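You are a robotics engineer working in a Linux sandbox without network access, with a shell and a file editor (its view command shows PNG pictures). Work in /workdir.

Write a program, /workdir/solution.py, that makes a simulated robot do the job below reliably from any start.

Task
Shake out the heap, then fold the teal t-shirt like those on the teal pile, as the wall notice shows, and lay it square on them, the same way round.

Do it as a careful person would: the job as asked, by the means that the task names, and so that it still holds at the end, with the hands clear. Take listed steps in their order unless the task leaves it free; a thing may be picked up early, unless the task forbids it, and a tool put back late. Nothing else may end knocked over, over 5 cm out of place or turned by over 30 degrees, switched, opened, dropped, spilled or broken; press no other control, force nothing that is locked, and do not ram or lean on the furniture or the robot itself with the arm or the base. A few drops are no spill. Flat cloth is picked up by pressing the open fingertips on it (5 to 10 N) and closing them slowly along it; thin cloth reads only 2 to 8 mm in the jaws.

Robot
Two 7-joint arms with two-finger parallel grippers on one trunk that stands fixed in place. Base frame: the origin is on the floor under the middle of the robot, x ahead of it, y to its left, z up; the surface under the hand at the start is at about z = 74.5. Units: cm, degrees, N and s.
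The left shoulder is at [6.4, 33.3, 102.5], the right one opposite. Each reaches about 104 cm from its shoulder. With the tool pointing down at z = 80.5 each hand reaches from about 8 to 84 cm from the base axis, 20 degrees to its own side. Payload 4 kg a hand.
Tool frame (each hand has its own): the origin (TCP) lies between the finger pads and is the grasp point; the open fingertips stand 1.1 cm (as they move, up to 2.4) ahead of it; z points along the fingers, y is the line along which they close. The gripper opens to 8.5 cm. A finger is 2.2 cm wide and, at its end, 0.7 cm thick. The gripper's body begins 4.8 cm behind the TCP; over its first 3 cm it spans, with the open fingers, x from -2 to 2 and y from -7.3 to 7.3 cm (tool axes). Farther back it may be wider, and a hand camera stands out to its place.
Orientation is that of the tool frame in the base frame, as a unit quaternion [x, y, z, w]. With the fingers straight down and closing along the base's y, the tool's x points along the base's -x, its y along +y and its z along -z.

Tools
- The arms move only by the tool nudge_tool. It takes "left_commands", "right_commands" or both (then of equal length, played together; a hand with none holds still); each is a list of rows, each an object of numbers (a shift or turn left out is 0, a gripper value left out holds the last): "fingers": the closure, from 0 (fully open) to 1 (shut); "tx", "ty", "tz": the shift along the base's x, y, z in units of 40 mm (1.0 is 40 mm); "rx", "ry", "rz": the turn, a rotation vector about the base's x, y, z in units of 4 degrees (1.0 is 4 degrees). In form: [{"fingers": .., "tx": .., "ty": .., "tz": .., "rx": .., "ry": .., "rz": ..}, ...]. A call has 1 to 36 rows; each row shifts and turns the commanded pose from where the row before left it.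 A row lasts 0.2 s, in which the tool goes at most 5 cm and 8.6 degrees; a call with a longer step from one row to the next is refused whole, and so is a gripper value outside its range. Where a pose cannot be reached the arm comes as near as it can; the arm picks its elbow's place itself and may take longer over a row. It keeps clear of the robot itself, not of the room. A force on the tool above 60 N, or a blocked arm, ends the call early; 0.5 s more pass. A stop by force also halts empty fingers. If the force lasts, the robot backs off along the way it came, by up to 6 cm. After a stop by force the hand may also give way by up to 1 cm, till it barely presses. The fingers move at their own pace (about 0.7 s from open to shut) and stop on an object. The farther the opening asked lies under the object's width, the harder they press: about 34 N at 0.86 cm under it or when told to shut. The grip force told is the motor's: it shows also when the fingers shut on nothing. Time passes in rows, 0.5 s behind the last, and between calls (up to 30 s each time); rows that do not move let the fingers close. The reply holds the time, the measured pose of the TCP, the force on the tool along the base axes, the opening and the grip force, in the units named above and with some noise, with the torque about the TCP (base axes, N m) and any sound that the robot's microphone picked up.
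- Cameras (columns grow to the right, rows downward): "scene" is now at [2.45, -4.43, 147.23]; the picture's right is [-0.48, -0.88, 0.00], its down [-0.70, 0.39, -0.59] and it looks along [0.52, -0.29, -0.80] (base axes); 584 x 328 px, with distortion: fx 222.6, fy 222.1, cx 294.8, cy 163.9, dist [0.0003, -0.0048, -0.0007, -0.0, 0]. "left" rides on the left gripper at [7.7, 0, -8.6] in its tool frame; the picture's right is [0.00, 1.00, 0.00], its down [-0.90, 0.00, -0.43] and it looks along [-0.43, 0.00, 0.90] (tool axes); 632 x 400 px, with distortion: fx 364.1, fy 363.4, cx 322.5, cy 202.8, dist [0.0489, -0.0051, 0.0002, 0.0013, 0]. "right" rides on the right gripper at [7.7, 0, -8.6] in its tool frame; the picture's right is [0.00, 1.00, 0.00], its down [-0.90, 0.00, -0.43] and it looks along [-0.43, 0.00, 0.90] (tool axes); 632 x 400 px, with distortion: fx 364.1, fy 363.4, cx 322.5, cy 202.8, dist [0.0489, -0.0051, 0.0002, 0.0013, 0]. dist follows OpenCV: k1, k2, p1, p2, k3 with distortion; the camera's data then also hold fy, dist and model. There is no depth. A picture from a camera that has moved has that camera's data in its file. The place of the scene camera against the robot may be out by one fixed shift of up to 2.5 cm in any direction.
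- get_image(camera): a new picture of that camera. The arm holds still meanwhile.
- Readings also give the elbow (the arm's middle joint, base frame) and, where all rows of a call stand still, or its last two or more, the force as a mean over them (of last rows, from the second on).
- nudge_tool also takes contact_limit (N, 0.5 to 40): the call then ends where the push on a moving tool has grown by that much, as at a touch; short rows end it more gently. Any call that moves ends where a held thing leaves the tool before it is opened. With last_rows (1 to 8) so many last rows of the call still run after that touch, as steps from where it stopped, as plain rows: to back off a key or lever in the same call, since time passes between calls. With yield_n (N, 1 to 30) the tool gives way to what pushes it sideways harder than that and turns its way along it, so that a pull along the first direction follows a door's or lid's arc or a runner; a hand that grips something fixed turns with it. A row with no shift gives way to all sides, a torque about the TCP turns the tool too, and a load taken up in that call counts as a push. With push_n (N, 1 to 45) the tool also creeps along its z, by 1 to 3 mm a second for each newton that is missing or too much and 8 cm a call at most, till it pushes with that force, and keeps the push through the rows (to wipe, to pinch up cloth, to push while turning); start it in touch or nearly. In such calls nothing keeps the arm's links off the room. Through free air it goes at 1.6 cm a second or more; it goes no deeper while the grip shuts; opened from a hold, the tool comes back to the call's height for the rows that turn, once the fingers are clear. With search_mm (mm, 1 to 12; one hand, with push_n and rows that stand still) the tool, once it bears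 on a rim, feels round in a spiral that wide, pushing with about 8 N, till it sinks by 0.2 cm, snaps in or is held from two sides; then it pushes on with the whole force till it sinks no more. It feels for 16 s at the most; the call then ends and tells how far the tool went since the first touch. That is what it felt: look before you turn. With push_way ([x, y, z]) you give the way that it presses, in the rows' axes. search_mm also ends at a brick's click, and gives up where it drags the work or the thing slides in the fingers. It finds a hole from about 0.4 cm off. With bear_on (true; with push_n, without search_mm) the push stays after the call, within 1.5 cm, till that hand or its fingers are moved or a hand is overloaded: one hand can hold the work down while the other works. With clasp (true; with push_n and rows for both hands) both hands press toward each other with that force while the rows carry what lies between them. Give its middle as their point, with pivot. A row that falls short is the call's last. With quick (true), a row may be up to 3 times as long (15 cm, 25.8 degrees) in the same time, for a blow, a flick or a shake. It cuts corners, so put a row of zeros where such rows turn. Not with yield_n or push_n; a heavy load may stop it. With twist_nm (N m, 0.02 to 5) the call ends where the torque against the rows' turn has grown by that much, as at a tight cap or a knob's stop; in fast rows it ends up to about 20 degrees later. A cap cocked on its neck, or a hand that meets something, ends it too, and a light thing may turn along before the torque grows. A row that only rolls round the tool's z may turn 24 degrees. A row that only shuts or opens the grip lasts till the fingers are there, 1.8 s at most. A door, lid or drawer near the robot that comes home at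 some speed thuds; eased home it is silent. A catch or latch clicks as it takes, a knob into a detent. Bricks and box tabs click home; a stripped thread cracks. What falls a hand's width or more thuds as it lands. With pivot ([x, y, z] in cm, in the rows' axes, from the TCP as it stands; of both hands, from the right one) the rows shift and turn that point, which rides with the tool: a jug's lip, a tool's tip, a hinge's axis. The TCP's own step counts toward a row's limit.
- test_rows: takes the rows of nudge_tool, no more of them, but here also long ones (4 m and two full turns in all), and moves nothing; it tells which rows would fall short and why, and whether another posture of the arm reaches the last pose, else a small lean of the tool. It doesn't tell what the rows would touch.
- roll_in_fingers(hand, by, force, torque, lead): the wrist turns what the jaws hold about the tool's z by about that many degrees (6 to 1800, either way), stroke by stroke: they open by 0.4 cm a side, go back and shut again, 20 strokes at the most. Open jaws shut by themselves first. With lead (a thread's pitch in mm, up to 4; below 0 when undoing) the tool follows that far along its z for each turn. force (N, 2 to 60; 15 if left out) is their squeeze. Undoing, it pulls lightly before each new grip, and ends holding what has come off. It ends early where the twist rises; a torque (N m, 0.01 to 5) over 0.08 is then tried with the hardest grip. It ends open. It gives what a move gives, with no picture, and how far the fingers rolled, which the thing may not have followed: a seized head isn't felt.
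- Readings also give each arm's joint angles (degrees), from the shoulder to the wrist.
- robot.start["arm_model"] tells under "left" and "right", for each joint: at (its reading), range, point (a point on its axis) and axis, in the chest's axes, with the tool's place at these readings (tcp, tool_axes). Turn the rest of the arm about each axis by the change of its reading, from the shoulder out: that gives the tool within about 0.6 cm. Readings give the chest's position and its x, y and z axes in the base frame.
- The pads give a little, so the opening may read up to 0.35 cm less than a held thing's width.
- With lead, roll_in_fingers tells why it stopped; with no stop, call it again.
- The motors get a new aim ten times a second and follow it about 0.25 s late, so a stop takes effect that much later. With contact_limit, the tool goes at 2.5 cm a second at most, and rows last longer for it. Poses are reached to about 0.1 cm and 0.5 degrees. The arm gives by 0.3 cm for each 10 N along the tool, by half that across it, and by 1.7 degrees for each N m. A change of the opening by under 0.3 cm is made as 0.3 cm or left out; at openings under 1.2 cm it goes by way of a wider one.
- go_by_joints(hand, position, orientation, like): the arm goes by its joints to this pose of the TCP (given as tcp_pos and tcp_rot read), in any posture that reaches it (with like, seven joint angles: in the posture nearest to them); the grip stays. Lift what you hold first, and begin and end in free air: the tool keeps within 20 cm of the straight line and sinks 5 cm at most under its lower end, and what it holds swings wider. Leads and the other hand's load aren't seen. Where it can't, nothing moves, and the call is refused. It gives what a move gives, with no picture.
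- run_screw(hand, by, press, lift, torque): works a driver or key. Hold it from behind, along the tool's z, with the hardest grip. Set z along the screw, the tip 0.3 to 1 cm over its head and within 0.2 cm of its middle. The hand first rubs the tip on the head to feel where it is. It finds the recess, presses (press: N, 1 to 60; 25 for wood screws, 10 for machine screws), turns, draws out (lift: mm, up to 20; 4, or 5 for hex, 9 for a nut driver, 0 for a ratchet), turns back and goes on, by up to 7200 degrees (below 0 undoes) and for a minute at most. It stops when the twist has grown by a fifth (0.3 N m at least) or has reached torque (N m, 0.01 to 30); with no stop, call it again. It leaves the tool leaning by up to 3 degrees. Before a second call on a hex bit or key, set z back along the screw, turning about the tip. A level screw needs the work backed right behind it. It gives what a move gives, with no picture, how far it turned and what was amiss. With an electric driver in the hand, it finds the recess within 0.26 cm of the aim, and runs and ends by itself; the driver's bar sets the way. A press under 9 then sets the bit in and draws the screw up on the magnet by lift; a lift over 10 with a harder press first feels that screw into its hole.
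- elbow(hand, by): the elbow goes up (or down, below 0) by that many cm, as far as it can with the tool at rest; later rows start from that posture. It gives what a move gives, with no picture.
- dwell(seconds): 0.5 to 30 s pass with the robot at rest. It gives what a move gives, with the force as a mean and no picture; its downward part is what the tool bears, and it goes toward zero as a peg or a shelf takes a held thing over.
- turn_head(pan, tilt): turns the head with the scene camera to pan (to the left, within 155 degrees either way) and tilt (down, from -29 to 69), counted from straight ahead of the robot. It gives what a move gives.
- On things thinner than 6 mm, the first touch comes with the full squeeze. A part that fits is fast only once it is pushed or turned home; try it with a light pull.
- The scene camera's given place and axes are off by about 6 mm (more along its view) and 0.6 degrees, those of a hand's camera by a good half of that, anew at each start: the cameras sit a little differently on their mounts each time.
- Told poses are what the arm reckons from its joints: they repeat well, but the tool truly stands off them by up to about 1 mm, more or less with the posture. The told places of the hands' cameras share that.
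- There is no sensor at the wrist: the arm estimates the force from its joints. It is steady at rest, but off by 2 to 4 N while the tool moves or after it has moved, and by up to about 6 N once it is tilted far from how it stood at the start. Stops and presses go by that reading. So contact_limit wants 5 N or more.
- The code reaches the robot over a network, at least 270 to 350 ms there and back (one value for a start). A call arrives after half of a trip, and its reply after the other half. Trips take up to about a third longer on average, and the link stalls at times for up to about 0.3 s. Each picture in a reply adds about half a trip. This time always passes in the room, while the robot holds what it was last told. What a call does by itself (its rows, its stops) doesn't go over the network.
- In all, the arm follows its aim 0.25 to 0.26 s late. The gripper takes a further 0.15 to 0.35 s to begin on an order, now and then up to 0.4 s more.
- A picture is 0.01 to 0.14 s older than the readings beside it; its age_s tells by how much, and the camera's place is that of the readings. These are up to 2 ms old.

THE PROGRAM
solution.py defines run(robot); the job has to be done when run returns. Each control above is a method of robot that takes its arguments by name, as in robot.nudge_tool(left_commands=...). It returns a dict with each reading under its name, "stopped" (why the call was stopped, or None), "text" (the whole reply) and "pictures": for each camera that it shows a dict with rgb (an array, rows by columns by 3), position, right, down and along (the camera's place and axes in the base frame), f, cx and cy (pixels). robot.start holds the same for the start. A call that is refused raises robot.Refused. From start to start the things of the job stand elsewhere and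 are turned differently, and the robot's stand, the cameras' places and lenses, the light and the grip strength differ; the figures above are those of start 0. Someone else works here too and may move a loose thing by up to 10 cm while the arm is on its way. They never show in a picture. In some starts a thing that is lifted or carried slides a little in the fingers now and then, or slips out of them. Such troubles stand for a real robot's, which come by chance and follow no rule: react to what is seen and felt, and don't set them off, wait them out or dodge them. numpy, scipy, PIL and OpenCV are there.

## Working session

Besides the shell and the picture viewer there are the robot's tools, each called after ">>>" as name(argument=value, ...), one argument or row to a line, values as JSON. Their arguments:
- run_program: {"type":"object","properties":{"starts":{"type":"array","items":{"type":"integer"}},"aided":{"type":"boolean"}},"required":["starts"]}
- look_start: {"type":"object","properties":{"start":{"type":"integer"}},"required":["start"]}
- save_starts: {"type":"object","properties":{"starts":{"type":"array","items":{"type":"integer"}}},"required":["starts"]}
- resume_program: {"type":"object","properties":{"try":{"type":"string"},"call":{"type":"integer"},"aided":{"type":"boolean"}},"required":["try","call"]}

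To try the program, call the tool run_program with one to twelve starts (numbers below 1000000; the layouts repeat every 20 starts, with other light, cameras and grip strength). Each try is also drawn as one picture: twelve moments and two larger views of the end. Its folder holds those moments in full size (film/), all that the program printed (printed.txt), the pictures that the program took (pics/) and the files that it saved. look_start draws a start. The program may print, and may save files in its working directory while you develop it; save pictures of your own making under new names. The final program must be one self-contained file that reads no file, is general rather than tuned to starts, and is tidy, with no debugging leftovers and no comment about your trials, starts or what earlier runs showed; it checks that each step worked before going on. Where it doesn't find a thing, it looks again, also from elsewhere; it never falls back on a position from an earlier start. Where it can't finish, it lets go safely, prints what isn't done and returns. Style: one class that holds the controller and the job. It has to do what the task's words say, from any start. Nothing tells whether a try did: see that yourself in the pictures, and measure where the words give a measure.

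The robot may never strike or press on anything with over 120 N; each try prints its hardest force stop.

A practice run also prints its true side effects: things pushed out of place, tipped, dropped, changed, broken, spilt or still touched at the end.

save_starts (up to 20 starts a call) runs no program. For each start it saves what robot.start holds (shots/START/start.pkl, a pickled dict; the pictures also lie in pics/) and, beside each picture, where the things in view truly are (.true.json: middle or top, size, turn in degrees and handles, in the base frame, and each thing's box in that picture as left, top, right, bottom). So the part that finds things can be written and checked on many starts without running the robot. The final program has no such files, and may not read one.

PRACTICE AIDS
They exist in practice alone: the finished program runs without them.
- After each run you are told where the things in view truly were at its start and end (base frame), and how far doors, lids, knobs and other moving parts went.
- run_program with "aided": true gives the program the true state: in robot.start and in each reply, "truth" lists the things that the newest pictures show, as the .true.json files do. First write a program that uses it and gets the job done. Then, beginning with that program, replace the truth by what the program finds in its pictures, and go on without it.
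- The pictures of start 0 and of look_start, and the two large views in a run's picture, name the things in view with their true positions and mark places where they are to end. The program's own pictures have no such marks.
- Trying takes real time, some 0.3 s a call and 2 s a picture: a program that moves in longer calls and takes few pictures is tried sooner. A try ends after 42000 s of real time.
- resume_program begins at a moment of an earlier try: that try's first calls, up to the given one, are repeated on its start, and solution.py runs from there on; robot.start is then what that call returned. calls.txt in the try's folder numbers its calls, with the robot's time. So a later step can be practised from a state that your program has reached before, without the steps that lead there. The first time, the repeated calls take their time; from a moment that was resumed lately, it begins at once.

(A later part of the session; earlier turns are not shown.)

```bash
cd /workdir/dev; cat src/a_base.py src/b_ctl.py
```

```text
"""Shake out the teal t-shirt, fold it as the wall notice shows and lay it on the pile.

Places are given in the table's frame: u runs to the right along the table, v away from the
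robot and z up from its top, in cm. A *frame* is (u, v, turn) of a thing lying on the table.
A *pose* of a hand is (u, v, z) of its shut fingertips, their lean from straight down toward
u and v, and the heading of the hand's camera, in degrees.

Only the right hand reaches the pile, and it takes two hands to lay the folded shirt down flat.
So the pile is slid to where both reach, and slid back with the shirt on it.
"""
import re
from types import SimpleNamespace

import cv2
import numpy as np
from scipy import ndimage
from scipy.spatial.transform import Rotation
from scipy.stats import siegelslopes

L, R = "left", "right"
AXES = np.array([[-1, -1, 0], [1, -1, 0], [0, 0, 2 ** .5]]) / 2 ** .5   # u, v, z in the base frame
ORIGIN = np.array([0, 0, 74.5])
NEAR_EDGE, BACK_EDGE = 48.6, 120.5
SHOULDER = {L: AXES @ ([6.4, 33.3, 102.5] - ORIGIN), R: AXES @ ([6.4, -33.3, 102.5] - ORIGIN)}
UPPER_ARM, FOREARM, HAND, FINGERTIP = 42.08, 31.44, 33.35, 2.4
ELBOW_ROLL = {L: -8, R: -18}            # the third joint's angle in the posture that the arms keep
OPEN, EMPTY = 8.5, 0.15                 # openings: widest, and less than any cloth reads

PARKED = np.array([-28, 38, 16, 1, 15, 85])      # the left hand's pose when it is not needed

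# One half of the flat shirt, from the middle of its hem, and the size of a folded one.
HEM, PIT, CUFF, TIP = (25, 0), (25.3, 40), (30, 38.8), (37, 50.5)
SLEEVE_TOP, SHOULDER_END, NECK, NAPE = (30, 56.3), (20.5, 61.2), (7.4, 65.8), (2.5, 64.1)
WIDTH, LENGTH, PILE_TOP = 28.6, 36.0, 3.9
STRIP = 27.8                            # the width with the sides in; the last fold spreads it

OPENED = np.array([-3, 53, -6])         # the frame in which the shirt is laid out to be looked over
LAID = np.array([-12, 53, 0])           # the frame in which it is laid out for folding
PACKAGE = np.array([-22.5, 72.5, 9])    # the frame from which the folded shirt is turned over
ATTEMPTS, LAYS = 4, 5

SIDE_Z, SIDE_STROKE, SIDE_OPEN, TIP_BITE = (2., 2.8), 4.5, 2.2, 1.
HEM_END, HEM_HEIGHT, HEM_STROKE, HEM_OPEN = 73.7, 3, 3.5, 2.2
FLIP_CORNER, FLIP_ROLL, FLIP_TURN, FLIP_TOP, FLIP_HEIGHT, FLIP_STROKE, FLIP_OPEN, FLIP_FAR = 45, 90, 80, 10.5, 6.8, 4.5, 2.2, 24
FLIP_TIMING = .1, .3, .66, .92, 1
LANDING = np.array([1.5, -2, 6])        # how the turned shirt lies against the mirror image of its grips

# The map that pictures are drawn onto.
PIXELS = 4.0
MAP_U, MAP_V = np.meshgrid(np.arange(-66, 104, 1 / PIXELS), np.arange(36, 121, 1 / PIXELS))
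MAP_CORNER = np.array([MAP_U[0, 0], MAP_V[0, 0]])


def unit(azimuth):
    angle = np.radians(azimuth)
    return np.stack([np.cos(angle), np.sin(angle)], -1)


def bearing(way):
    return np.degrees(np.arctan2(way[..., 1], way[..., 0]))


def place(frame, points):
    """Where points given in a frame (or in each of many frames) lie on the table."""
    frame, points = np.asarray(frame, float), np.asarray(points, float)
    if frame.ndim > 1 and points.ndim > 1:
        frame = frame[:, None]
    turn = frame[..., 2]
    return frame[..., :2] + points[..., :1] * unit(turn) + points[..., 1:] * unit(turn + 90)


def within(frame, points):
    """Points on the table, as seen from a frame."""
    return place([0, 0, -frame[2]], np.asarray(points) - frame[:2])


def outline(corners, side=1, step=1.0):
    """Evenly spaced points and their outward normals along an anticlockwise polyline."""
    corners = np.array(corners, float)
    run = np.r_[0, np.cumsum(np.linalg.norm(np.diff(corners, axis=0), axis=1))]
    marks = np.arange(step / 2, run[-1], step)
    points = np.stack([np.interp(marks, run, corners[:, k]) for k in (0, 1)], 1)
    normals = unit(bearing(np.gradient(points, axis=0)) - 90)
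    return np.stack([points, normals]) * [side, 1]


# ---------------------------------------------------------------- poses of the hands

def pose(at, height, azimuth=90.0, tilt=0.0, heading=None):
    """Fingertips over `at`, leaning by `tilt` toward `azimuth`."""
    return np.r_[at[:2], height, tilt * unit(azimuth), azimuth if heading is None else heading]


def shifted(p, way=(0, 0), up=0.0):
    return p + np.r_[way, up, 0, 0, 0]


def attitude(p):
    """The tool's axes (as columns) in the table's frame."""
    p = np.asarray(p)
    lean = Rotation.from_rotvec(np.radians(np.stack([p[..., 4], -p[..., 3], 0 * p[..., 3]], -1)))
    down = Rotation.from_euler("xz", np.stack([0 * p[..., 5] + 180, p[..., 5]], -1), degrees=True)
    return (lean * down).as_matrix()


def pose_from(tips, axes, near):
    """The pose of these tool axes, with its heading unwound to lie near `near`."""
    lean = np.degrees(np.arccos(np.clip(-axes[2, 2], -1, 1))) * unit(bearing(axes[:, 2]))
    heading = -bearing((attitude(np.r_[tips, lean, 0]).T @ axes)[:, 0])
    return np.r_[tips, lean, (heading - near + 180) % 360 - 180 + near]


def pointing(lean):
    tilt = np.radians(np.linalg.norm(lean, axis=-1, keepdims=True))
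    return np.concatenate([np.sin(tilt) * unit(bearing(lean)), -np.cos(tilt)], -1)


def strain(hand, tips, way):
    """How far the elbow and the wrist go beyond their easy range with the fingers along `way`."""
    wrist = np.asarray(tips) - HAND * way - SHOULDER[hand]
    out = np.hypot(wrist[..., 0], wrist[..., 1])
    span = np.hypot(out, wrist[..., 2])
    elbow = np.arccos(np.clip((span ** 2 - UPPER_ARM ** 2 - FOREARM ** 2) / (2 * UPPER_ARM * FOREARM), -1, 1))
    slope = np.arctan2(out, wrist[..., 2]) + elbow \
        - np.arctan2(FOREARM * np.sin(elbow), UPPER_ARM + FOREARM * np.cos(elbow))
    outward = (way[..., :2] * wrist[..., :2]).sum(-1) / out
    bend = np.degrees(np.arccos(np.clip(np.sin(slope) * outward + np.cos(slope) * way[..., 2], -1, 1)))
    bend *= np.sign(np.cos(slope) * outward - np.sin(slope) * way[..., 2])
    excess = [20 * (span - 71.2), 6 * (np.degrees(elbow) - 141), 3 * (10 - bend), 3 * (bend - 105), 3 * (12 - out)]
    return np.maximum(excess, 0).sum(0)


def eased(hand, p):
    """The pose, leaning more or less where the arm needs it."""
    way = p[3:5] + 8 * unit(bearing(p[:2] - SHOULDER[hand][:2]))
    more = np.arange(-60, 100, .5)
    leans = p[3:5] + more[:, None] * unit(bearing(way))
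    return np.r_[p[:3], leans[np.argmin(np.abs(more) + strain(hand, p[:3], pointing(leans)))], p[5]]


def fingertip_retreat(gap):
    """How far open fingertips stand behind shut ones."""
    return 1.3 * (gap / OPEN) ** 2.6


def stance(hand, at, closing, gap, height=0.0, scoop=0.0, pitch=0.0, heading=None, firm=False):
    """A reachable pose whose lower fingertip rests at `height`, the jaws' middle over `at`.

    The jaws close along azimuth `closing` (if `firm`, exactly; else the tips are kept level
    instead). They lean by `scoop` that way, and by about `pitch` toward the camera's heading.
    """
    wanted = bearing(at - SHOULDER[hand][:2]) if heading is None else heading
    square = closing + 90 + 180 * np.round((wanted - closing - 90) / 180)
    swing, bank = ([0.], np.arange(-10, 11, 2.)) if firm else (np.arange(-60, 61, 2.), [0.])
    swing, bank, nod = (g.ravel() for g in np.meshgrid(swing, bank, np.arange(-30, 66, 1.)))
    sideways = (bank + scoop) * np.sign(unit(closing) @ unit(square + 90))
    axes = Rotation.from_euler("yxz", np.c_[nod, 180 + sideways, square + swing], degrees=True).as_matrix()
    cost = np.abs(swing) + 1.5 * np.abs(bank) + .7 * np.abs(nod - pitch)
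    axes = axes[np.argmin(cost + strain(hand, np.r_[at, height + 1], axes[:, :, 2]))]
    tips = np.r_[at, height] + fingertip_retreat(gap) * axes[:, 2]
    tips[:2] += .8 * np.clip(4 * axes[2, 0], -1, 1) * axes[:2, 0]
    tips[2] += 1.1 * abs(axes[2, 0]) + (gap / 2 + .7) * abs(axes[2, 1])
    return pose_from(tips, axes, square)


def abreast(near, far, span):
    """The far hand's poses, each moved along v until it is `span` from the near hand's."""
    near, far = np.array(near), np.array(far)
    far[:, 1] = near[:, 1] + np.sqrt(span ** 2 - (far[:, 0] - near[:, 0]) ** 2 - (far[:, 2] - near[:, 2]) ** 2)
    return {L: near, R: far}


def arc(start, end, rise):
    """Waypoints that carry a held edge over from one pose to another."""
    shape = (.1, .4), (.4, 1), (.6, 1), (.88, .5), (1, 0)
    return [shifted(start + (end - start) * share, up=rise * part) for share, part in shape]


# ---------------------------------------------------------------- pictures

def project(picture, points):
    """Pixel places of points given in the table's frame."""
    camera = np.array([picture[k] for k in ("right", "down", "along")], float)
    seen = (points @ AXES + ORIGIN - np.array(picture["position"], float)) @ camera.T
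    x, y = (seen[..., k] / np.maximum(seen[..., 2], 1e-3) for k in (0, 1))
    k1, k2, p1, p2, k3 = picture["dist"]
    r2 = np.minimum(x * x + y * y, 4)
    radial = 1 + k1 * r2 + k2 * r2 ** 2 + k3 * r2 ** 3
    return (picture["f"] * (x * radial + 2 * p1 * x * y + p2 * (r2 + 2 * x * x)) + picture["cx"],
            picture["fy"] * (y * radial + p1 * (r2 + 2 * y * y) + 2 * p2 * x * y) + picture["cy"])


def unhidden(picture, gap):
    """The pixels of a hand's camera that its own fingers leave free."""
    free = np.ones(picture["rgb"].shape[:2], np.float32)
    tip = FINGERTIP + .1 - fingertip_retreat(gap)
    profile = (-.15, tip), (1.2, tip), (-.15, -3), (2.2, -1.5), (4.5, -5)
    for side in (-1, 1):
        finger = np.array([[x, side * (gap / 2 + y), z] for x in (-1.3, 1.3) for y, z in profile])
        seen = (finger - [7.7, 0, -8.6]) @ np.array([[0, 1, 0], [-.9, 0, -.43], [-.43, 0, .9]]).T
        pixels = seen[:, :2] / seen[:, 2:] * picture["f"] + [picture["cx"], picture["cy"]]
        cv2.fillConvexPoly(free, cv2.convexHull(pixels.astype(np.int32)), 0)
    free[:3] = 0
    return cv2.erode(free, np.ones((9, 9)))


def top_view(picture, gap, height):
    """A hand's picture on the map, for things at this height: what is seen, and what is teal."""
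    cols, rows = (a.astype(np.float32) for a in project(picture, np.dstack([MAP_U, MAP_V, 0 * MAP_U + height])))
    rgb = cv2.remap(cv2.GaussianBlur(picture["rgb"].astype(np.float32), (0, 0), .7), cols, rows, cv2.INTER_LINEAR)
    seen = cv2.remap(unhidden(picture, gap), cols, rows, cv2.INTER_LINEAR) > .99
    hue = np.log((rgb[..., 1] + rgb[..., 2]) / 2 + 6) - np.log(rgb[..., 0] + 6)
    on_table = seen & (MAP_V > NEAR_EDGE + 1.5)
    table_hue = min(np.percentile(hue[on_table], 20), .2) if on_table.any() else 0
    teal = ndimage.binary_opening(seen & (hue > table_hue + .2))
    foot = AXES @ (picture["position"] - ORIGIN)
    slant = np.where(seen, np.hypot(MAP_U - foot[0], MAP_V - foot[1]) / foot[2], np.inf)
    return SimpleNamespace(rgb=rgb, seen=seen, teal=teal, slant=slant)


def merged(views):
    """One map from several, each place taken from the view that looks down on it most steeply."""
    best = np.argmin([view.slant for view in views], axis=0)
    rows, cols = np.indices(best.shape)
    return SimpleNamespace(**{name: np.array([vars(view)[name] for view in views])[best, rows, cols]
                              for name in vars(views[0])})


def patch(view, near, least=40):
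    """The patch of cloth nearest to a place, with its rim and the distance from that; or None."""
    away, nearest = ndimage.distance_transform_edt(~view.seen, return_indices=True)
    labels, _ = ndimage.label(ndimage.binary_fill_holes(view.teal[tuple(nearest)] & (away < 6 * PIXELS)))
    large = np.bincount(labels[view.seen], minlength=labels.max() + 1) > least * PIXELS ** 2
    large[0] = False
    if not large.any():
        return None
    mask = labels == labels.flat[np.argmin(np.where(large[labels], np.hypot(MAP_U - near[0], MAP_V - near[1]), 1e9))]
    outside = ndimage.distance_transform_edt(~mask) - ndimage.distance_transform_edt(mask) + mask - .5
    outside = ndimage.gaussian_filter(outside / PIXELS, 1)
    rim = max(cv2.findContours(mask.astype(np.uint8), cv2.RETR_EXTERNAL, cv2.CHAIN_APPROX_NONE)[0], key=len)
    rim = outline(rim[::-1, 0] / PIXELS + MAP_CORNER, step=.5)[0]
    return SimpleNamespace(
        mask=mask, seen=view.seen.astype(np.float32), outside=outside, slope=np.gradient(outside, 1 / PIXELS)[::-1],
        rim=rim, points=np.c_[MAP_U[mask], MAP_V[mask]], area=mask.sum() / PIXELS ** 2,
        printed=(mask & view.seen & ~view.teal).sum() / PIXELS ** 2)


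def sample(field, points):
    cells = (np.asarray(points) - MAP_CORNER) * PIXELS
    return ndimage.map_coordinates(field, [cells[..., 1], cells[..., 0]], order=1, mode="nearest")


def fit(cloth, shape, guesses, tolerance=.8):
    """The frame in which an outline best follows the patch's rim, and the share of it that does."""
    frames = np.atleast_2d(np.array(guesses, float))
    for scale in (4, 3, 2, 2, 1.5, 1, 1, tolerance, tolerance, tolerance, None):
        points = place(frames, shape[0])
        miss, seen = sample(cloth.outside, points), sample(cloth.seen, points) > .9
        slope = np.stack([sample(s, points) for s in cloth.slope], -1)
        alike = seen & ((slope * place(frames * [0, 0, 1], shape[1])).sum(-1) > .3)
        if scale:
            arm = points - frames[:, None, :2]
            rate = np.dstack([slope, np.radians(slope[..., 1] * arm[..., 0] - slope[..., 0] * arm[..., 1])])
            weight = alike / (1 + (miss / scale) ** 2) ** 2
            normal = np.einsum("gp,gpi,gpj->gij", weight, rate, rate) + np.diag([.2, .2, .02])
            frames = frames - np.linalg.solve(normal, np.einsum("gp,gpi,gp->gi", weight, rate, miss)[..., None])[..., 0]
    share = (alike * np.exp(-(miss / tolerance) ** 2 / 2)).sum(1) / np.maximum(seen.sum(1), .7 * seen.shape[1])
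    return frames[np.argmax(share)], share.max()


def edge_along(cloth, start, azimuth, reach):
    """Where a line from inside the patch leaves it, if that is in view; else None."""
    line = start + np.arange(0, reach, .05)[:, None] * unit(azimuth)
    beyond = np.nonzero(sample(cloth.outside, line) > 0)[0]
    if len(beyond) and beyond[0] and sample(cloth.seen, line[beyond[:1]])[0] > .9:
        return line[beyond[0]]
    return None


def fold_line(cloth, frame, side, stations):
    """The frame along a long edge of the patch, and how far anything sticks out beyond it."""
    edge = [edge_along(cloth, place(frame, [0, y]), frame[2] + 90 - 90 * side, 45) for y in stations]
    edge = [point for point in edge if point is not None]
    if len(edge) < len(stations) / 2:
        raise RuntimeError("the shirt's edge is not in view")
    across, along = within(frame, edge).T
    slope, offset = siegelslopes(across, along)
    line = np.r_[place(frame, [offset, 0]), frame[2] - np.degrees(np.arctan(slope))]
    return line, np.max(side * within(line, edge)[:, 0])


def protrusion(cloth, near=None):
    """The end of the lobe that sticks out most from a heap (near a place), and where it points."""
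    depth = -cloth.outside
    radius = min(7, depth.max() - 1)
    beyond = ndimage.distance_transform_edt(depth < radius) / PIXELS
    rim = cloth.rim[(sample(cloth.seen, cloth.rim) > .9) & (cloth.rim[:, 1] > NEAR_EDGE + 2)]
    off = 0 if near is None else np.maximum(np.linalg.norm(rim - near, axis=1) - 8, 0)
    tip = rim[np.argmax(sample(beyond, rim) - off)]
    return tip, outward(cloth, tip)


def outward(cloth, tip):
    """The azimuth in which the patch points at a place on its rim."""
    return bearing(tip - cloth.points[np.linalg.norm(cloth.points - tip, axis=1) < 8].mean(0))


def around(frame, shift, turn):
    """Guesses near a frame, turned about the middle of the shirt's body."""
    middle = np.array([0, 35])
    return [np.r_[place(frame, middle) + [du, dv] - place([0, 0, frame[2] + dt], middle), frame[2] + dt]
            for du in (-shift, 0, shift) for dv in (-shift, 0, shift) for dt in (-turn, 0, turn)]


def sleeve(side):
    """The outline of one sleeve, on to beyond the neck."""
    beyond = np.array([NAPE, NECK, np.add(NECK, SHOULDER_END) / 2]) * [-1, 1]
    return outline([CUFF, TIP, SLEEVE_TOP, SHOULDER_END, NECK, NAPE, *beyond], side)


def flank(side):
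    return outline([(10, 0), HEM, (PIT[0], PIT[1] - 5)], side)


def sleeve_top(frame, side):
    """The grip on the upper edge of a sleeve that lies in this frame."""
    return dict(at=place(frame, [29 * side, 53.3]), closing=frame[2] - 15 * side, gap=5.5, pitch=10)


def box(cloth):
    """The frame and the size of the upright rectangle that a folded shirt fills."""
    def spans(turn, share):
        return np.percentile(place([0, 0, -turn], cloth.rim), [share, 100 - share], axis=0)
    turn = min(np.arange(-40, 40, .5), key=lambda t: np.prod(np.diff(spans(t, 4), axis=0)))
    low, high = np.c_[spans(turn, 9)[:, 0], spans(turn, 1.5)[:, 1]]
    return np.r_[place([0, 0, turn], (low + high) / 2), turn], high - low


class ShirtFolder:
    """Drives the two arms and does the job. A step that goes wrong raises RuntimeError."""

    def __init__(self, robot):
        self.robot = robot
        self.reading = robot.start
        self.poses = {}                 # where each hand will be once the queued rows have run
        self.rows = []                  # per row: hand -> (pose, opening or None)
        self.pile = None                # the pile's frame when last seen
        self.home = None                # the pile's own frame, while it stands elsewhere
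        self.package = None             # the folded shirt's frame and size
        self.end = None                 # a place near which an end of the shirt was left
        self.stacked = False            # whether the shirt may lie on the pile
        for hand in (L, R):
            self.resync(hand)

    # ------------------------------------------------------------ moving

    def measured(self, hand):
        """The place of the hand's TCP and its axes, in the base frame."""
        return np.array(self.reading[hand + "_tcp_pos"]), Rotation.from_quat(self.reading[hand + "_tcp_rot"]).as_matrix()

    def resync(self, hand):
        tcp, axes = self.measured(hand)
        tips = AXES @ (tcp + FINGERTIP * axes[:, 2] - ORIGIN)
        self.poses[hand] = pose_from(tips, AXES @ axes, self.poses[hand][5] if hand in self.poses else 90)

    def gap(self, hand):
        return self.reading[hand + "_finger_gap"]

    def holds(self, hand):
        return EMPTY < self.gap(hand) < 1.4

    def go(self, paths, step=4.8, turn=8.0, gaps=None):
        """Queue a joint move of the hands through their waypoints (or to a single pose)."""
        paths = {hand: list(np.atleast_2d(path)) for hand, path in paths.items()}
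        count = max(map(len, paths.values()))
        fine, effort = {}, 1e-9
        for hand, path in paths.items():
            path = [self.poses[hand]] * (count + 1 - len(path)) + path
            between = [eased(hand, p) for a, b in zip(path, path[1:]) for p in np.linspace(a, b, 17)[1:]]
            fine[hand] = np.array(path[:1] + between)
            axes = attitude(fine[hand])
            shifts = np.linalg.norm(np.diff(fine[hand][:, :3] - FINGERTIP * axes[:, :, 2], axis=0), axis=1)
            turns = np.degrees(Rotation.from_matrix(axes[1:] @ axes[:-1].transpose(0, 2, 1)).magnitude())
            effort = np.maximum(effort, np.maximum(shifts / step, turns / turn))
            self.poses[hand] = fine[hand][-1]
        run = np.r_[0, np.cumsum(effort)]
        for mark in np.linspace(0, run[-1], int(np.ceil(run[-1])) + 1)[1:]:
            self.rows.append({hand: (np.array([np.interp(mark, run, column) for column in fine[hand].T]),
                                     (gaps or {}).get(hand)) for hand in paths})

    def creep(self, gaps, count, way=(0, 0), up=.05):
        """Queue rows that barely move, while the fingers go to these openings."""
        for _ in range(count):
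            for hand in gaps:
                self.poses[hand] = shifted(self.poses[hand], way, up)
            self.rows.append({hand: (self.poses[hand], gap) for hand, gap in gaps.items()})

    def commands(self, hand, rows, longest):
        tcp, axes = self.measured(hand)
        commands = []
        for row in rows:
            p, gap = row.get(hand, (None, None))
            shift = turn = np.zeros(3)
            if p is not None:
                aim = AXES.T @ attitude(p)
                shift = p[:3] @ AXES + ORIGIN - FINGERTIP * aim[:, 2] - tcp
                turn = Rotation.from_matrix(aim @ axes.T).as_rotvec(degrees=True)
                shift = shift * min(1, 4.98 * longest / (np.linalg.norm(shift) + 1e-9))
                turn = turn * min(1, 8.55 * longest / (np.linalg.norm(turn) + 1e-9))
                tcp, axes = tcp + shift, Rotation.from_rotvec(turn, degrees=True).as_matrix() @ axes
            commands.append(dict(zip(("tx", "ty", "tz", "rx", "ry", "rz"), (np.r_[shift, turn] / 4).tolist())))
            if gap is not None:
                commands[-1]["fingers"] = float(1 - gap / OPEN)
        return commands

    def play(self, closing=(), **options):
        """Run the queued rows, and check that the hands got there and kept what they held."""
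        rows, self.rows = self.rows, []
        while rows:
            part = rows[:int(np.ceil(len(rows) / np.ceil(len(rows) / 36)))]
            hands = [hand for hand in (L, R) if any(hand in row for row in part)]
            self.reading = self.robot.nudge_tool(
                **{hand + "_commands": self.commands(hand, part, 3 if options.get("quick") else 1) for hand in hands},
                **options)
            stop, text = self.reading["stopped"], self.reading["text"]
            row = re.search(r"(?:stopped in|arm can:) row (\d+)", text)
            short = re.search(r"short by ([\d.]+) cm", text)
            trouble = None
            if any(self.gap(hand) < EMPTY for hand in (L, R) if hand not in closing):
                trouble = "the cloth slipped out of the fingers"
            elif "out of reach" in text:
                trouble = None if row and short and float(short.group(1)) < 2.5 else "a place is out of reach"
            elif stop and "contact_limit" not in options and not (row and "left the tool" in text):
                trouble = f"a move was stopped: {stop}"
            if trouble or "contact_limit" in options:
                for hand in (L, R):
                    self.resync(hand)
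                if trouble:
                    raise RuntimeError(trouble)
                return
            rows = rows[max(1, int(row.group(1)) - (not short)) if row else len(part):]

    # ------------------------------------------------------------ looking

    def view(self, hand, height=.4):
        return top_view(self.robot.get_image(camera=hand)["pictures"][hand], self.gap(hand), height)

    def look(self, spots, height=.4, park=True):
        """Bring the right hand over these places, open, and return what its camera sees."""
        views = []
        for spot in np.atleast_2d(spots) - [0, 6]:
            here = self.poses[R]
            azimuth = np.clip(bearing(spot - SHOULDER[R][:2]) + 5, 62, 95)
            paths = {R: [shifted(here, up=max(0, 14 - here[2])), pose(spot, 51, azimuth, 22, 90)]}
            if park and not np.allclose(self.poses[L], PARKED, atol=2):
                paths[L] = self.aside()
            self.go(paths, gaps={R: OPEN})
            self.play()
            views.append(self.view(R, height))
        for hand in (L, R) if park else (R,):
            self.straighten(hand)
        return merged(views)

    def straighten(self, hand):
        """Bring the elbow high and a little outward, out of the other arm's way."""
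        like = np.array(self.reading[hand + "_joint angles"], float)
        roll = ELBOW_ROLL[hand]
        if abs(like[2] - roll) < (12 if hand == L else 20):
            return
        tips, bend = self.poses[hand], np.radians(like[3])
        wrist = (tips[:3] - HAND * pointing(tips[3:5]) - SHOULDER[hand]) @ AXES
        pitch = np.arctan2(np.hypot(*wrist[:2]), wrist[2]) - np.arctan2(np.sin(bend), UPPER_ARM / FOREARM + np.cos(bend))
        swing = np.degrees(np.arctan2(FOREARM * np.sin(bend) * np.sin(np.radians(roll)), np.hypot(*wrist[:2])))
        like[[0, 1, 2, 4]] = bearing(wrist) * (1 if hand == R else -1) + swing, np.degrees(pitch), roll, -roll
        try:
            self.reading = self.robot.go_by_joints(hand=hand, position=list(self.reading[hand + "_tcp_pos"]),
                                                   orientation=list(self.reading[hand + "_tcp_rot"]), like=like.tolist())
        except self.robot.Refused:
            self.reading = self.robot.elbow(hand=hand, by=20)

    def shirt_in(self, view, near):
        """The patch of cloth nearest to a place, leaving out the pile."""
        across, along = within(self.pile, np.dstack([MAP_U, MAP_V])).transpose(2, 0, 1)
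        view.seen &= (across < -WIDTH / 2 - 2) | (across > WIDTH / 2 + 6) | (np.abs(along) > LENGTH / 2 + 4)
        cloth = patch(view, near)
        if cloth is None:
            raise RuntimeError("the shirt is not in view")
        return cloth
```

```bash
cd /workdir/dev; cat src/c_grip.py src/d1_open.py src/d2_fold.py
```

```text
    # ------------------------------------------------------------ gripping

    def bear(self, hands, force):
        """Lower or raise fingertips that touch until they press with about this force."""
        for _ in range(5):
            lack = {hand: force - self.reading[hand + "_ft_force"][2] for hand in hands}
            moves = {hand: shifted(self.poses[hand], up=-np.clip(n / 18, -1, .4))
                     for hand, n in lack.items() if abs(n) > 5}
            if not moves:
                return
            self.go(moves)
            self.play()

    def pinch(self, grips, force=8.0, rise=2.0, sweep=(0, 0)):
        """Press the open fingertips on the cloth and close them; try wider if they come up empty.

        `grips` holds the arguments of each hand's stance.
        """
        for wider in (0, 1.5, 3):
            opening = {hand: grip["gap"] + wider for hand, grip in grips.items()}
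            spots = {hand: stance(hand, **{**grip, "gap": opening[hand]}) for hand, grip in grips.items()}
            if wider:
                self.creep(opening, 4)
            else:
                self.go({hand: shifted(p, up=8) for hand, p in spots.items()}, gaps=opening)
            self.go({hand: shifted(p, up=2) for hand, p in spots.items()})
            self.go({hand: shifted(p, up=-force / 25) for hand, p in spots.items()}, step=1.5)
            self.play()
            self.bear(spots, force)
            if np.any(sweep):
                self.go({hand: shifted(self.poses[hand], sweep) for hand in spots}, step=1)
            self.creep(dict.fromkeys(spots, 0), 5, (.03, .03), .02)
            self.go({hand: shifted(self.poses[hand], up=rise + force / 25) for hand in spots})
            self.play(closing=spots)
            grips = {hand: grip for hand, grip in grips.items() if not self.holds(hand)}
            if not grips:
                return
        raise RuntimeError("the fingers did not get hold of the cloth")

    def release(self, hands, azimuth, stroke=0.0, gap=3.5):
        """Queue: open a little, stroke the held edge out toward `azimuth`, and rise."""
        self.creep(dict.fromkeys(hands, gap), 4, .15 * unit(azimuth), .02)
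        if stroke:
            self.go({hand: shifted(self.poses[hand], stroke * unit(azimuth)) for hand in hands}, step=2)
        self.go({hand: shifted(self.poses[hand], up=6) for hand in hands})

    def aside(self):
        """The left hand's way to its place off the table."""
        here = self.poses[L]
        return [np.r_[(here[:2] + PARKED[:2]) / 2, max(here[2], 15), (here[3:] + PARKED[3:]) / 2], PARKED]

    # ------------------------------------------------------------ shaking out

    def find_heap(self):
        """The shirt's patch, seen from right above, wherever it lies on the table."""
        for near in np.array([(-10, 75), (-35, 75), (20, 75), (-10, 102)], float):
            try:
                middle = self.shirt_in(self.look(near, 1.0), near).points.mean(0)
            except RuntimeError:
                continue
            return self.shirt_in(self.look(np.clip(middle, (-30, 62), (30, 95)), 1.0), middle)
        raise RuntimeError("the shirt is not on the table")

    def hang_and_shake(self):
        """Lift the heap by an end that sticks out, shake it, and lay it down full length."""
        tip, azimuth = protrusion(self.find_heap(), self.end)
        self.end = None
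        self.pinch({R: dict(at=tip - 2.8 * unit(azimuth), closing=azimuth + 90, gap=6, height=.2)})
        top = pose((-36, 68), 80, 135, 80)
        self.go({R: [shifted(self.poses[R], up=22), top]})
        self.play()
        for _ in range(3):
            self.go({R: shifted(top, (4, 0), -7)}, step=14, turn=24)
            self.creep({R: 0}, 1)
            self.go({R: top}, step=14, turn=24)
            self.creep({R: 0}, 1)
        self.play(quick=True)
        self.go({R: [pose((-2, 65), 46, 110, 40), pose((31, 64), 11, 80, 0)]})
        self.go({L: pose((-31, 52), 30, 90, 30)}, gaps={L: OPEN})
        self.play()

    def spread_by_the_ends(self):
        """Take the other end too, and lay the shirt down hanging between the hands."""
        cloth = self.shirt_in(self.view(L, 1.0), (-25, 64))
        tail = self.end = cloth.rim[np.argmin(cloth.rim[:, 0])]
        if np.linalg.norm(tail - self.poses[R][:2]) < 52:
            raise RuntimeError("the shirt was not held by an end")
        azimuth = outward(cloth, tail)
        self.pinch({L: dict(at=tail - 3 * unit(azimuth), closing=azimuth + 90, gap=6.5, height=.2)})
        span = np.linalg.norm(self.poses[R][:2] - self.poses[L][:2]) + 4
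        right = np.sqrt(span ** 2 - 12 ** 2) - 34
        self.go({L: [pose((-32, 68), 22, 92, 50), pose((-34, 77), 51.5, 95, 88), pose((-34, 77), 43, 95, 80),
                     pose((-34, 54), 12, 95, 30), pose((-34, 49), 4, 95, 20)],
                 R: [pose((right - 2, 78), 25, 90, 30), pose((right, 89), 53.5, 112, 70), pose((right, 89), 45, 108, 60),
                     pose((right, 63), 13, 80, 5), pose((right, 58), 5, 70, 0)]})
        self.release([R], -90, gap=5)

    def lay_by_a_side(self):
        """Take the sleeve that now lies free, and lay the shirt down to the right, collar away."""
        held, dropped = self.poses[L][:2], self.poses[R][:2]
        way, diagonal = bearing(dropped - held), bearing(np.add(TIP, HEM))
        cloth = self.shirt_in(self.look((-2, 78), park=False), (0, 70))
        fits = []
        for side, end in ((-1, HEM), (1, TIP)):         # the left hand has a corner of the hem, or a sleeve
            turn = way + side * (diagonal + 12)
            guess = np.r_[held - place([0, 0, turn], [2.5 - end[0], end[1]]), turn]
            fits.append(fit(cloth, sleeve(side), around(guess, 5, 12)))
        (frame, share), (_, mirrored) = fits
        if share < max(.5, mirrored):
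            self.end = cloth.rim[np.argmax(cloth.rim @ unit(way + 90))]
            raise RuntimeError("no sleeve lies free beside the corner that is held")
        self.end = None
        self.pinch({R: sleeve_top(frame, -1)})
        self.lay_to_the_right(50.5)

    def lay_to_the_right(self, span):
        """Hang the shirt from the side that the hands hold, and lay it down with that side on the right."""
        self.go(abreast([pose((-28, 52), 24, 90, 35), pose((-32, 45), 58, 92, 55)],
                        [pose((-20, 0), 30, 95, 50), pose((-42, 0), 69.5, 122, 80)], span))
        self.creep({L: 0, R: 0}, 2)
        self.go(abreast([pose((-29, 55), 45, 90, 45), pose((9, 55.5), 10, 60, 30, 70), pose((16, 55.5), 4, 52, 30, 65)],
                        [pose((-25, 0), 53, 110, 70), pose((20, 0), 11, 88, 28), pose((27, 0), 4, 84, 25)], span))
        self.release((L, R), 0, gap=4.5)

    # ------------------------------------------------------------ folding

    def find_side(self, side, guess):
        """One side of the shirt: its frames, the grips on its hem and its sleeve, and if it lies flat."""
        spots = place(guess, [[14 * side, 8], [0, 30], [20 * side, 50]])
        cloth = self.shirt_in(self.look(np.maximum(spots, (-20, 60))), place(guess, [0, 35]))
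        body, body_share = fit(cloth, flank(side), around(guess, 5, 8))
        arm, arm_share = fit(cloth, sleeve(side), around(body, 3, 8))
        out = body[2] + 90 - 90 * side
        corner = edge_along(cloth, place(body, [17 * side, 2.5]), out, 11)
        if min(body_share, arm_share) < .45 or corner is None:
            raise RuntimeError("the shirt does not lie open")
        tip = cloth.rim[np.argmin(np.linalg.norm(cloth.rim - place(arm, [side * (TIP[0] + 4), TIP[1]]), axis=1))]
        grips = {L: dict(at=corner - 1.1 * unit(out), closing=body[2] - 20 * (side > 0), gap=4.5, pitch=10),
                 R: dict(at=tip - TIP_BITE * unit(out), closing=body[2], gap=4.5, pitch=10)}
        tucked = TIP[0] - side * within(arm, tip)[0]
        slack = within(arm, corner)[1] - 2.5
        return SimpleNamespace(side=side, cloth=cloth, body=body, arm=arm, grips=grips, tucked=max(tucked, 0),
                               slack=np.clip(slack, 0, 2.5), flat=min(body_share, arm_share) > .6 and tucked < 6.5 and slack < 5.5)

    def take_side(self, found, grips):
        """Pinch a side with both hands. Returns how far apart they then hold it taut."""
        self.pinch(grips, rise=1.5)
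        return np.linalg.norm(grips[R]["at"] - grips[L]["at"]) + found.slack + .3

    def fold_sides(self):
        """Lay the shirt out until it lies flat and face down, and fold both sides in."""
        for _ in range(LAYS):
            found = self.find_side(-1, OPENED)
            if found.flat and found.cloth.printed < 20:
                self.fold_left_side(found)
                found = self.find_side(1, LAID)
                if found.flat and self.fold_right_side(found):
                    return
            self.lay_to_the_right(self.take_side(found, {**found.grips, R: sleeve_top(found.arm, found.side)}))
        raise RuntimeError("the shirt does not come to lie flat")

    def fold_left_side(self, found):
        """Lift the shirt by its left side, lay it out smooth, and fold that side in."""
        span, short = self.take_side(found, found.grips), found.tucked
        u, v = LAID[:2] + (0, 3)
        near = [pose((u + 2, v), 25, 80, 30), pose((u + 16, v), 52, 72, 50), pose((u + 27, v), 60, 60, 58),
                pose((u + 26.5, v), 46, 60, 52), pose((u - 9, v), 9, 85, 20), pose((u - 19.5, v), 3.5, 90, 20)]
        far = [pose((u - 6, 0), 34, 100, 45), pose((u + 19, 0), 67, 92, 65), pose((u + 43, 0), 75, 85, 70),
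               pose((u + 29.5, 0), 60, 88, 55), pose((u - 11, 0), 21, 100, 45), pose((u - 28.5 + .4 * short, 0), 12, 112, 50)]
        self.go(abreast(near, [shifted(p, up=-.93 * short) for p in far], span))
        self.play()
        ends = abreast([pose((u - 11, v), SIDE_Z[0], 90, 15)], [pose((u + 2 - short, 0), SIDE_Z[1], 98, 40)], span - .3)
        self.go({hand: arc(self.poses[hand], ends[hand][0], rise) for hand, rise in ((L, 2), (R, 5))}, step=3.5)
        self.release((L, R), 0, stroke=SIDE_STROKE, gap=SIDE_OPEN)

    def fold_right_side(self, found):
        """Fold the other side in along the first fold, if that one is straight and well placed."""
        line, bulge = fold_line(found.cloth, found.body, -1, np.arange(4, 57, 2))
        middle = within(line, [found.body[:2], place(found.arm, [0, NAPE[1]])])[:, 0]
        if bulge > 2 or np.abs(middle - STRIP / 2).max() > 3:
            return False
        self.take_side(found, found.grips)
        paths = {}
        for hand, height, rise in ((L, SIDE_Z[0], 3), (R, SIDE_Z[1], 8)):
            across, along = within(line, found.grips[hand]["at"])
            lean_u, lean_v, heading = self.poses[hand][3:]
            end = np.r_[place(line, [2 * (STRIP + 1) - across, along]), height, -lean_u, lean_v, 180 - heading]
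            paths[hand] = arc(self.poses[hand], end, rise)
        self.go(paths, step=3.5)
        self.release((L, R), line[2] + 180, stroke=SIDE_STROKE, gap=SIDE_OPEN)
        return True

    def fold_hem(self):
        """Draw the shirt nearer by its hem, and lay the hem up to the shoulders."""
        cloth = self.shirt_in(self.look(place(LAID, [[0, 50], [0, 30], [0, 10]]), .8), place(LAID, [0, 33]))
        frame, size = box(cloth)
        frame[:2] = place(frame, [0, -size[1] / 2])
        lines, bulges = zip(*(fold_line(cloth, frame, side, np.arange(4, 57, 2)) for side in (-1, 1)))
        widths = within(lines[0], place(lines[1], [[0, 4], [0, 56]]))[:, 0]
        if np.abs(widths - STRIP).max() > 3 or max(bulges) > 2.5 or abs(size[1] - NECK[1]) > 4:
            raise RuntimeError("the sides are not folded in neatly")
        turn, grips = np.mean(lines, 0)[2], {}
        for hand, line, side in zip((L, R), lines, (-1, 1)):
            edge = edge_along(cloth, place(line, [-2 * side, 6]), turn - 90, 10)
            if edge is None:
                raise RuntimeError("the hem is not in view")
            grips[hand] = dict(at=edge + .6 * unit(turn + 90), closing=turn + 90, gap=4, scoop=6, firm=True, heading=180)
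        self.pinch(grips)
        paths, up = {}, unit(turn + 90) / unit(turn + 90)[1]
        for hand, side in ((L, -1), (R, 1)):
            at = grips[hand]["at"] + .3 * side * unit(turn)
            paths[hand] = [pose(at + (v - at[1]) * up, height, heading=self.poses[hand][5])
                           for v, height in ((43, 9), (29.5, 23), (46, 25), (61, 16), (HEM_END, HEM_HEIGHT))]
        paths[R][-1][4] = -20
        self.go(paths, step=4)
        self.release((L, R), turn + 90, stroke=HEM_STROKE, gap=HEM_OPEN)
```

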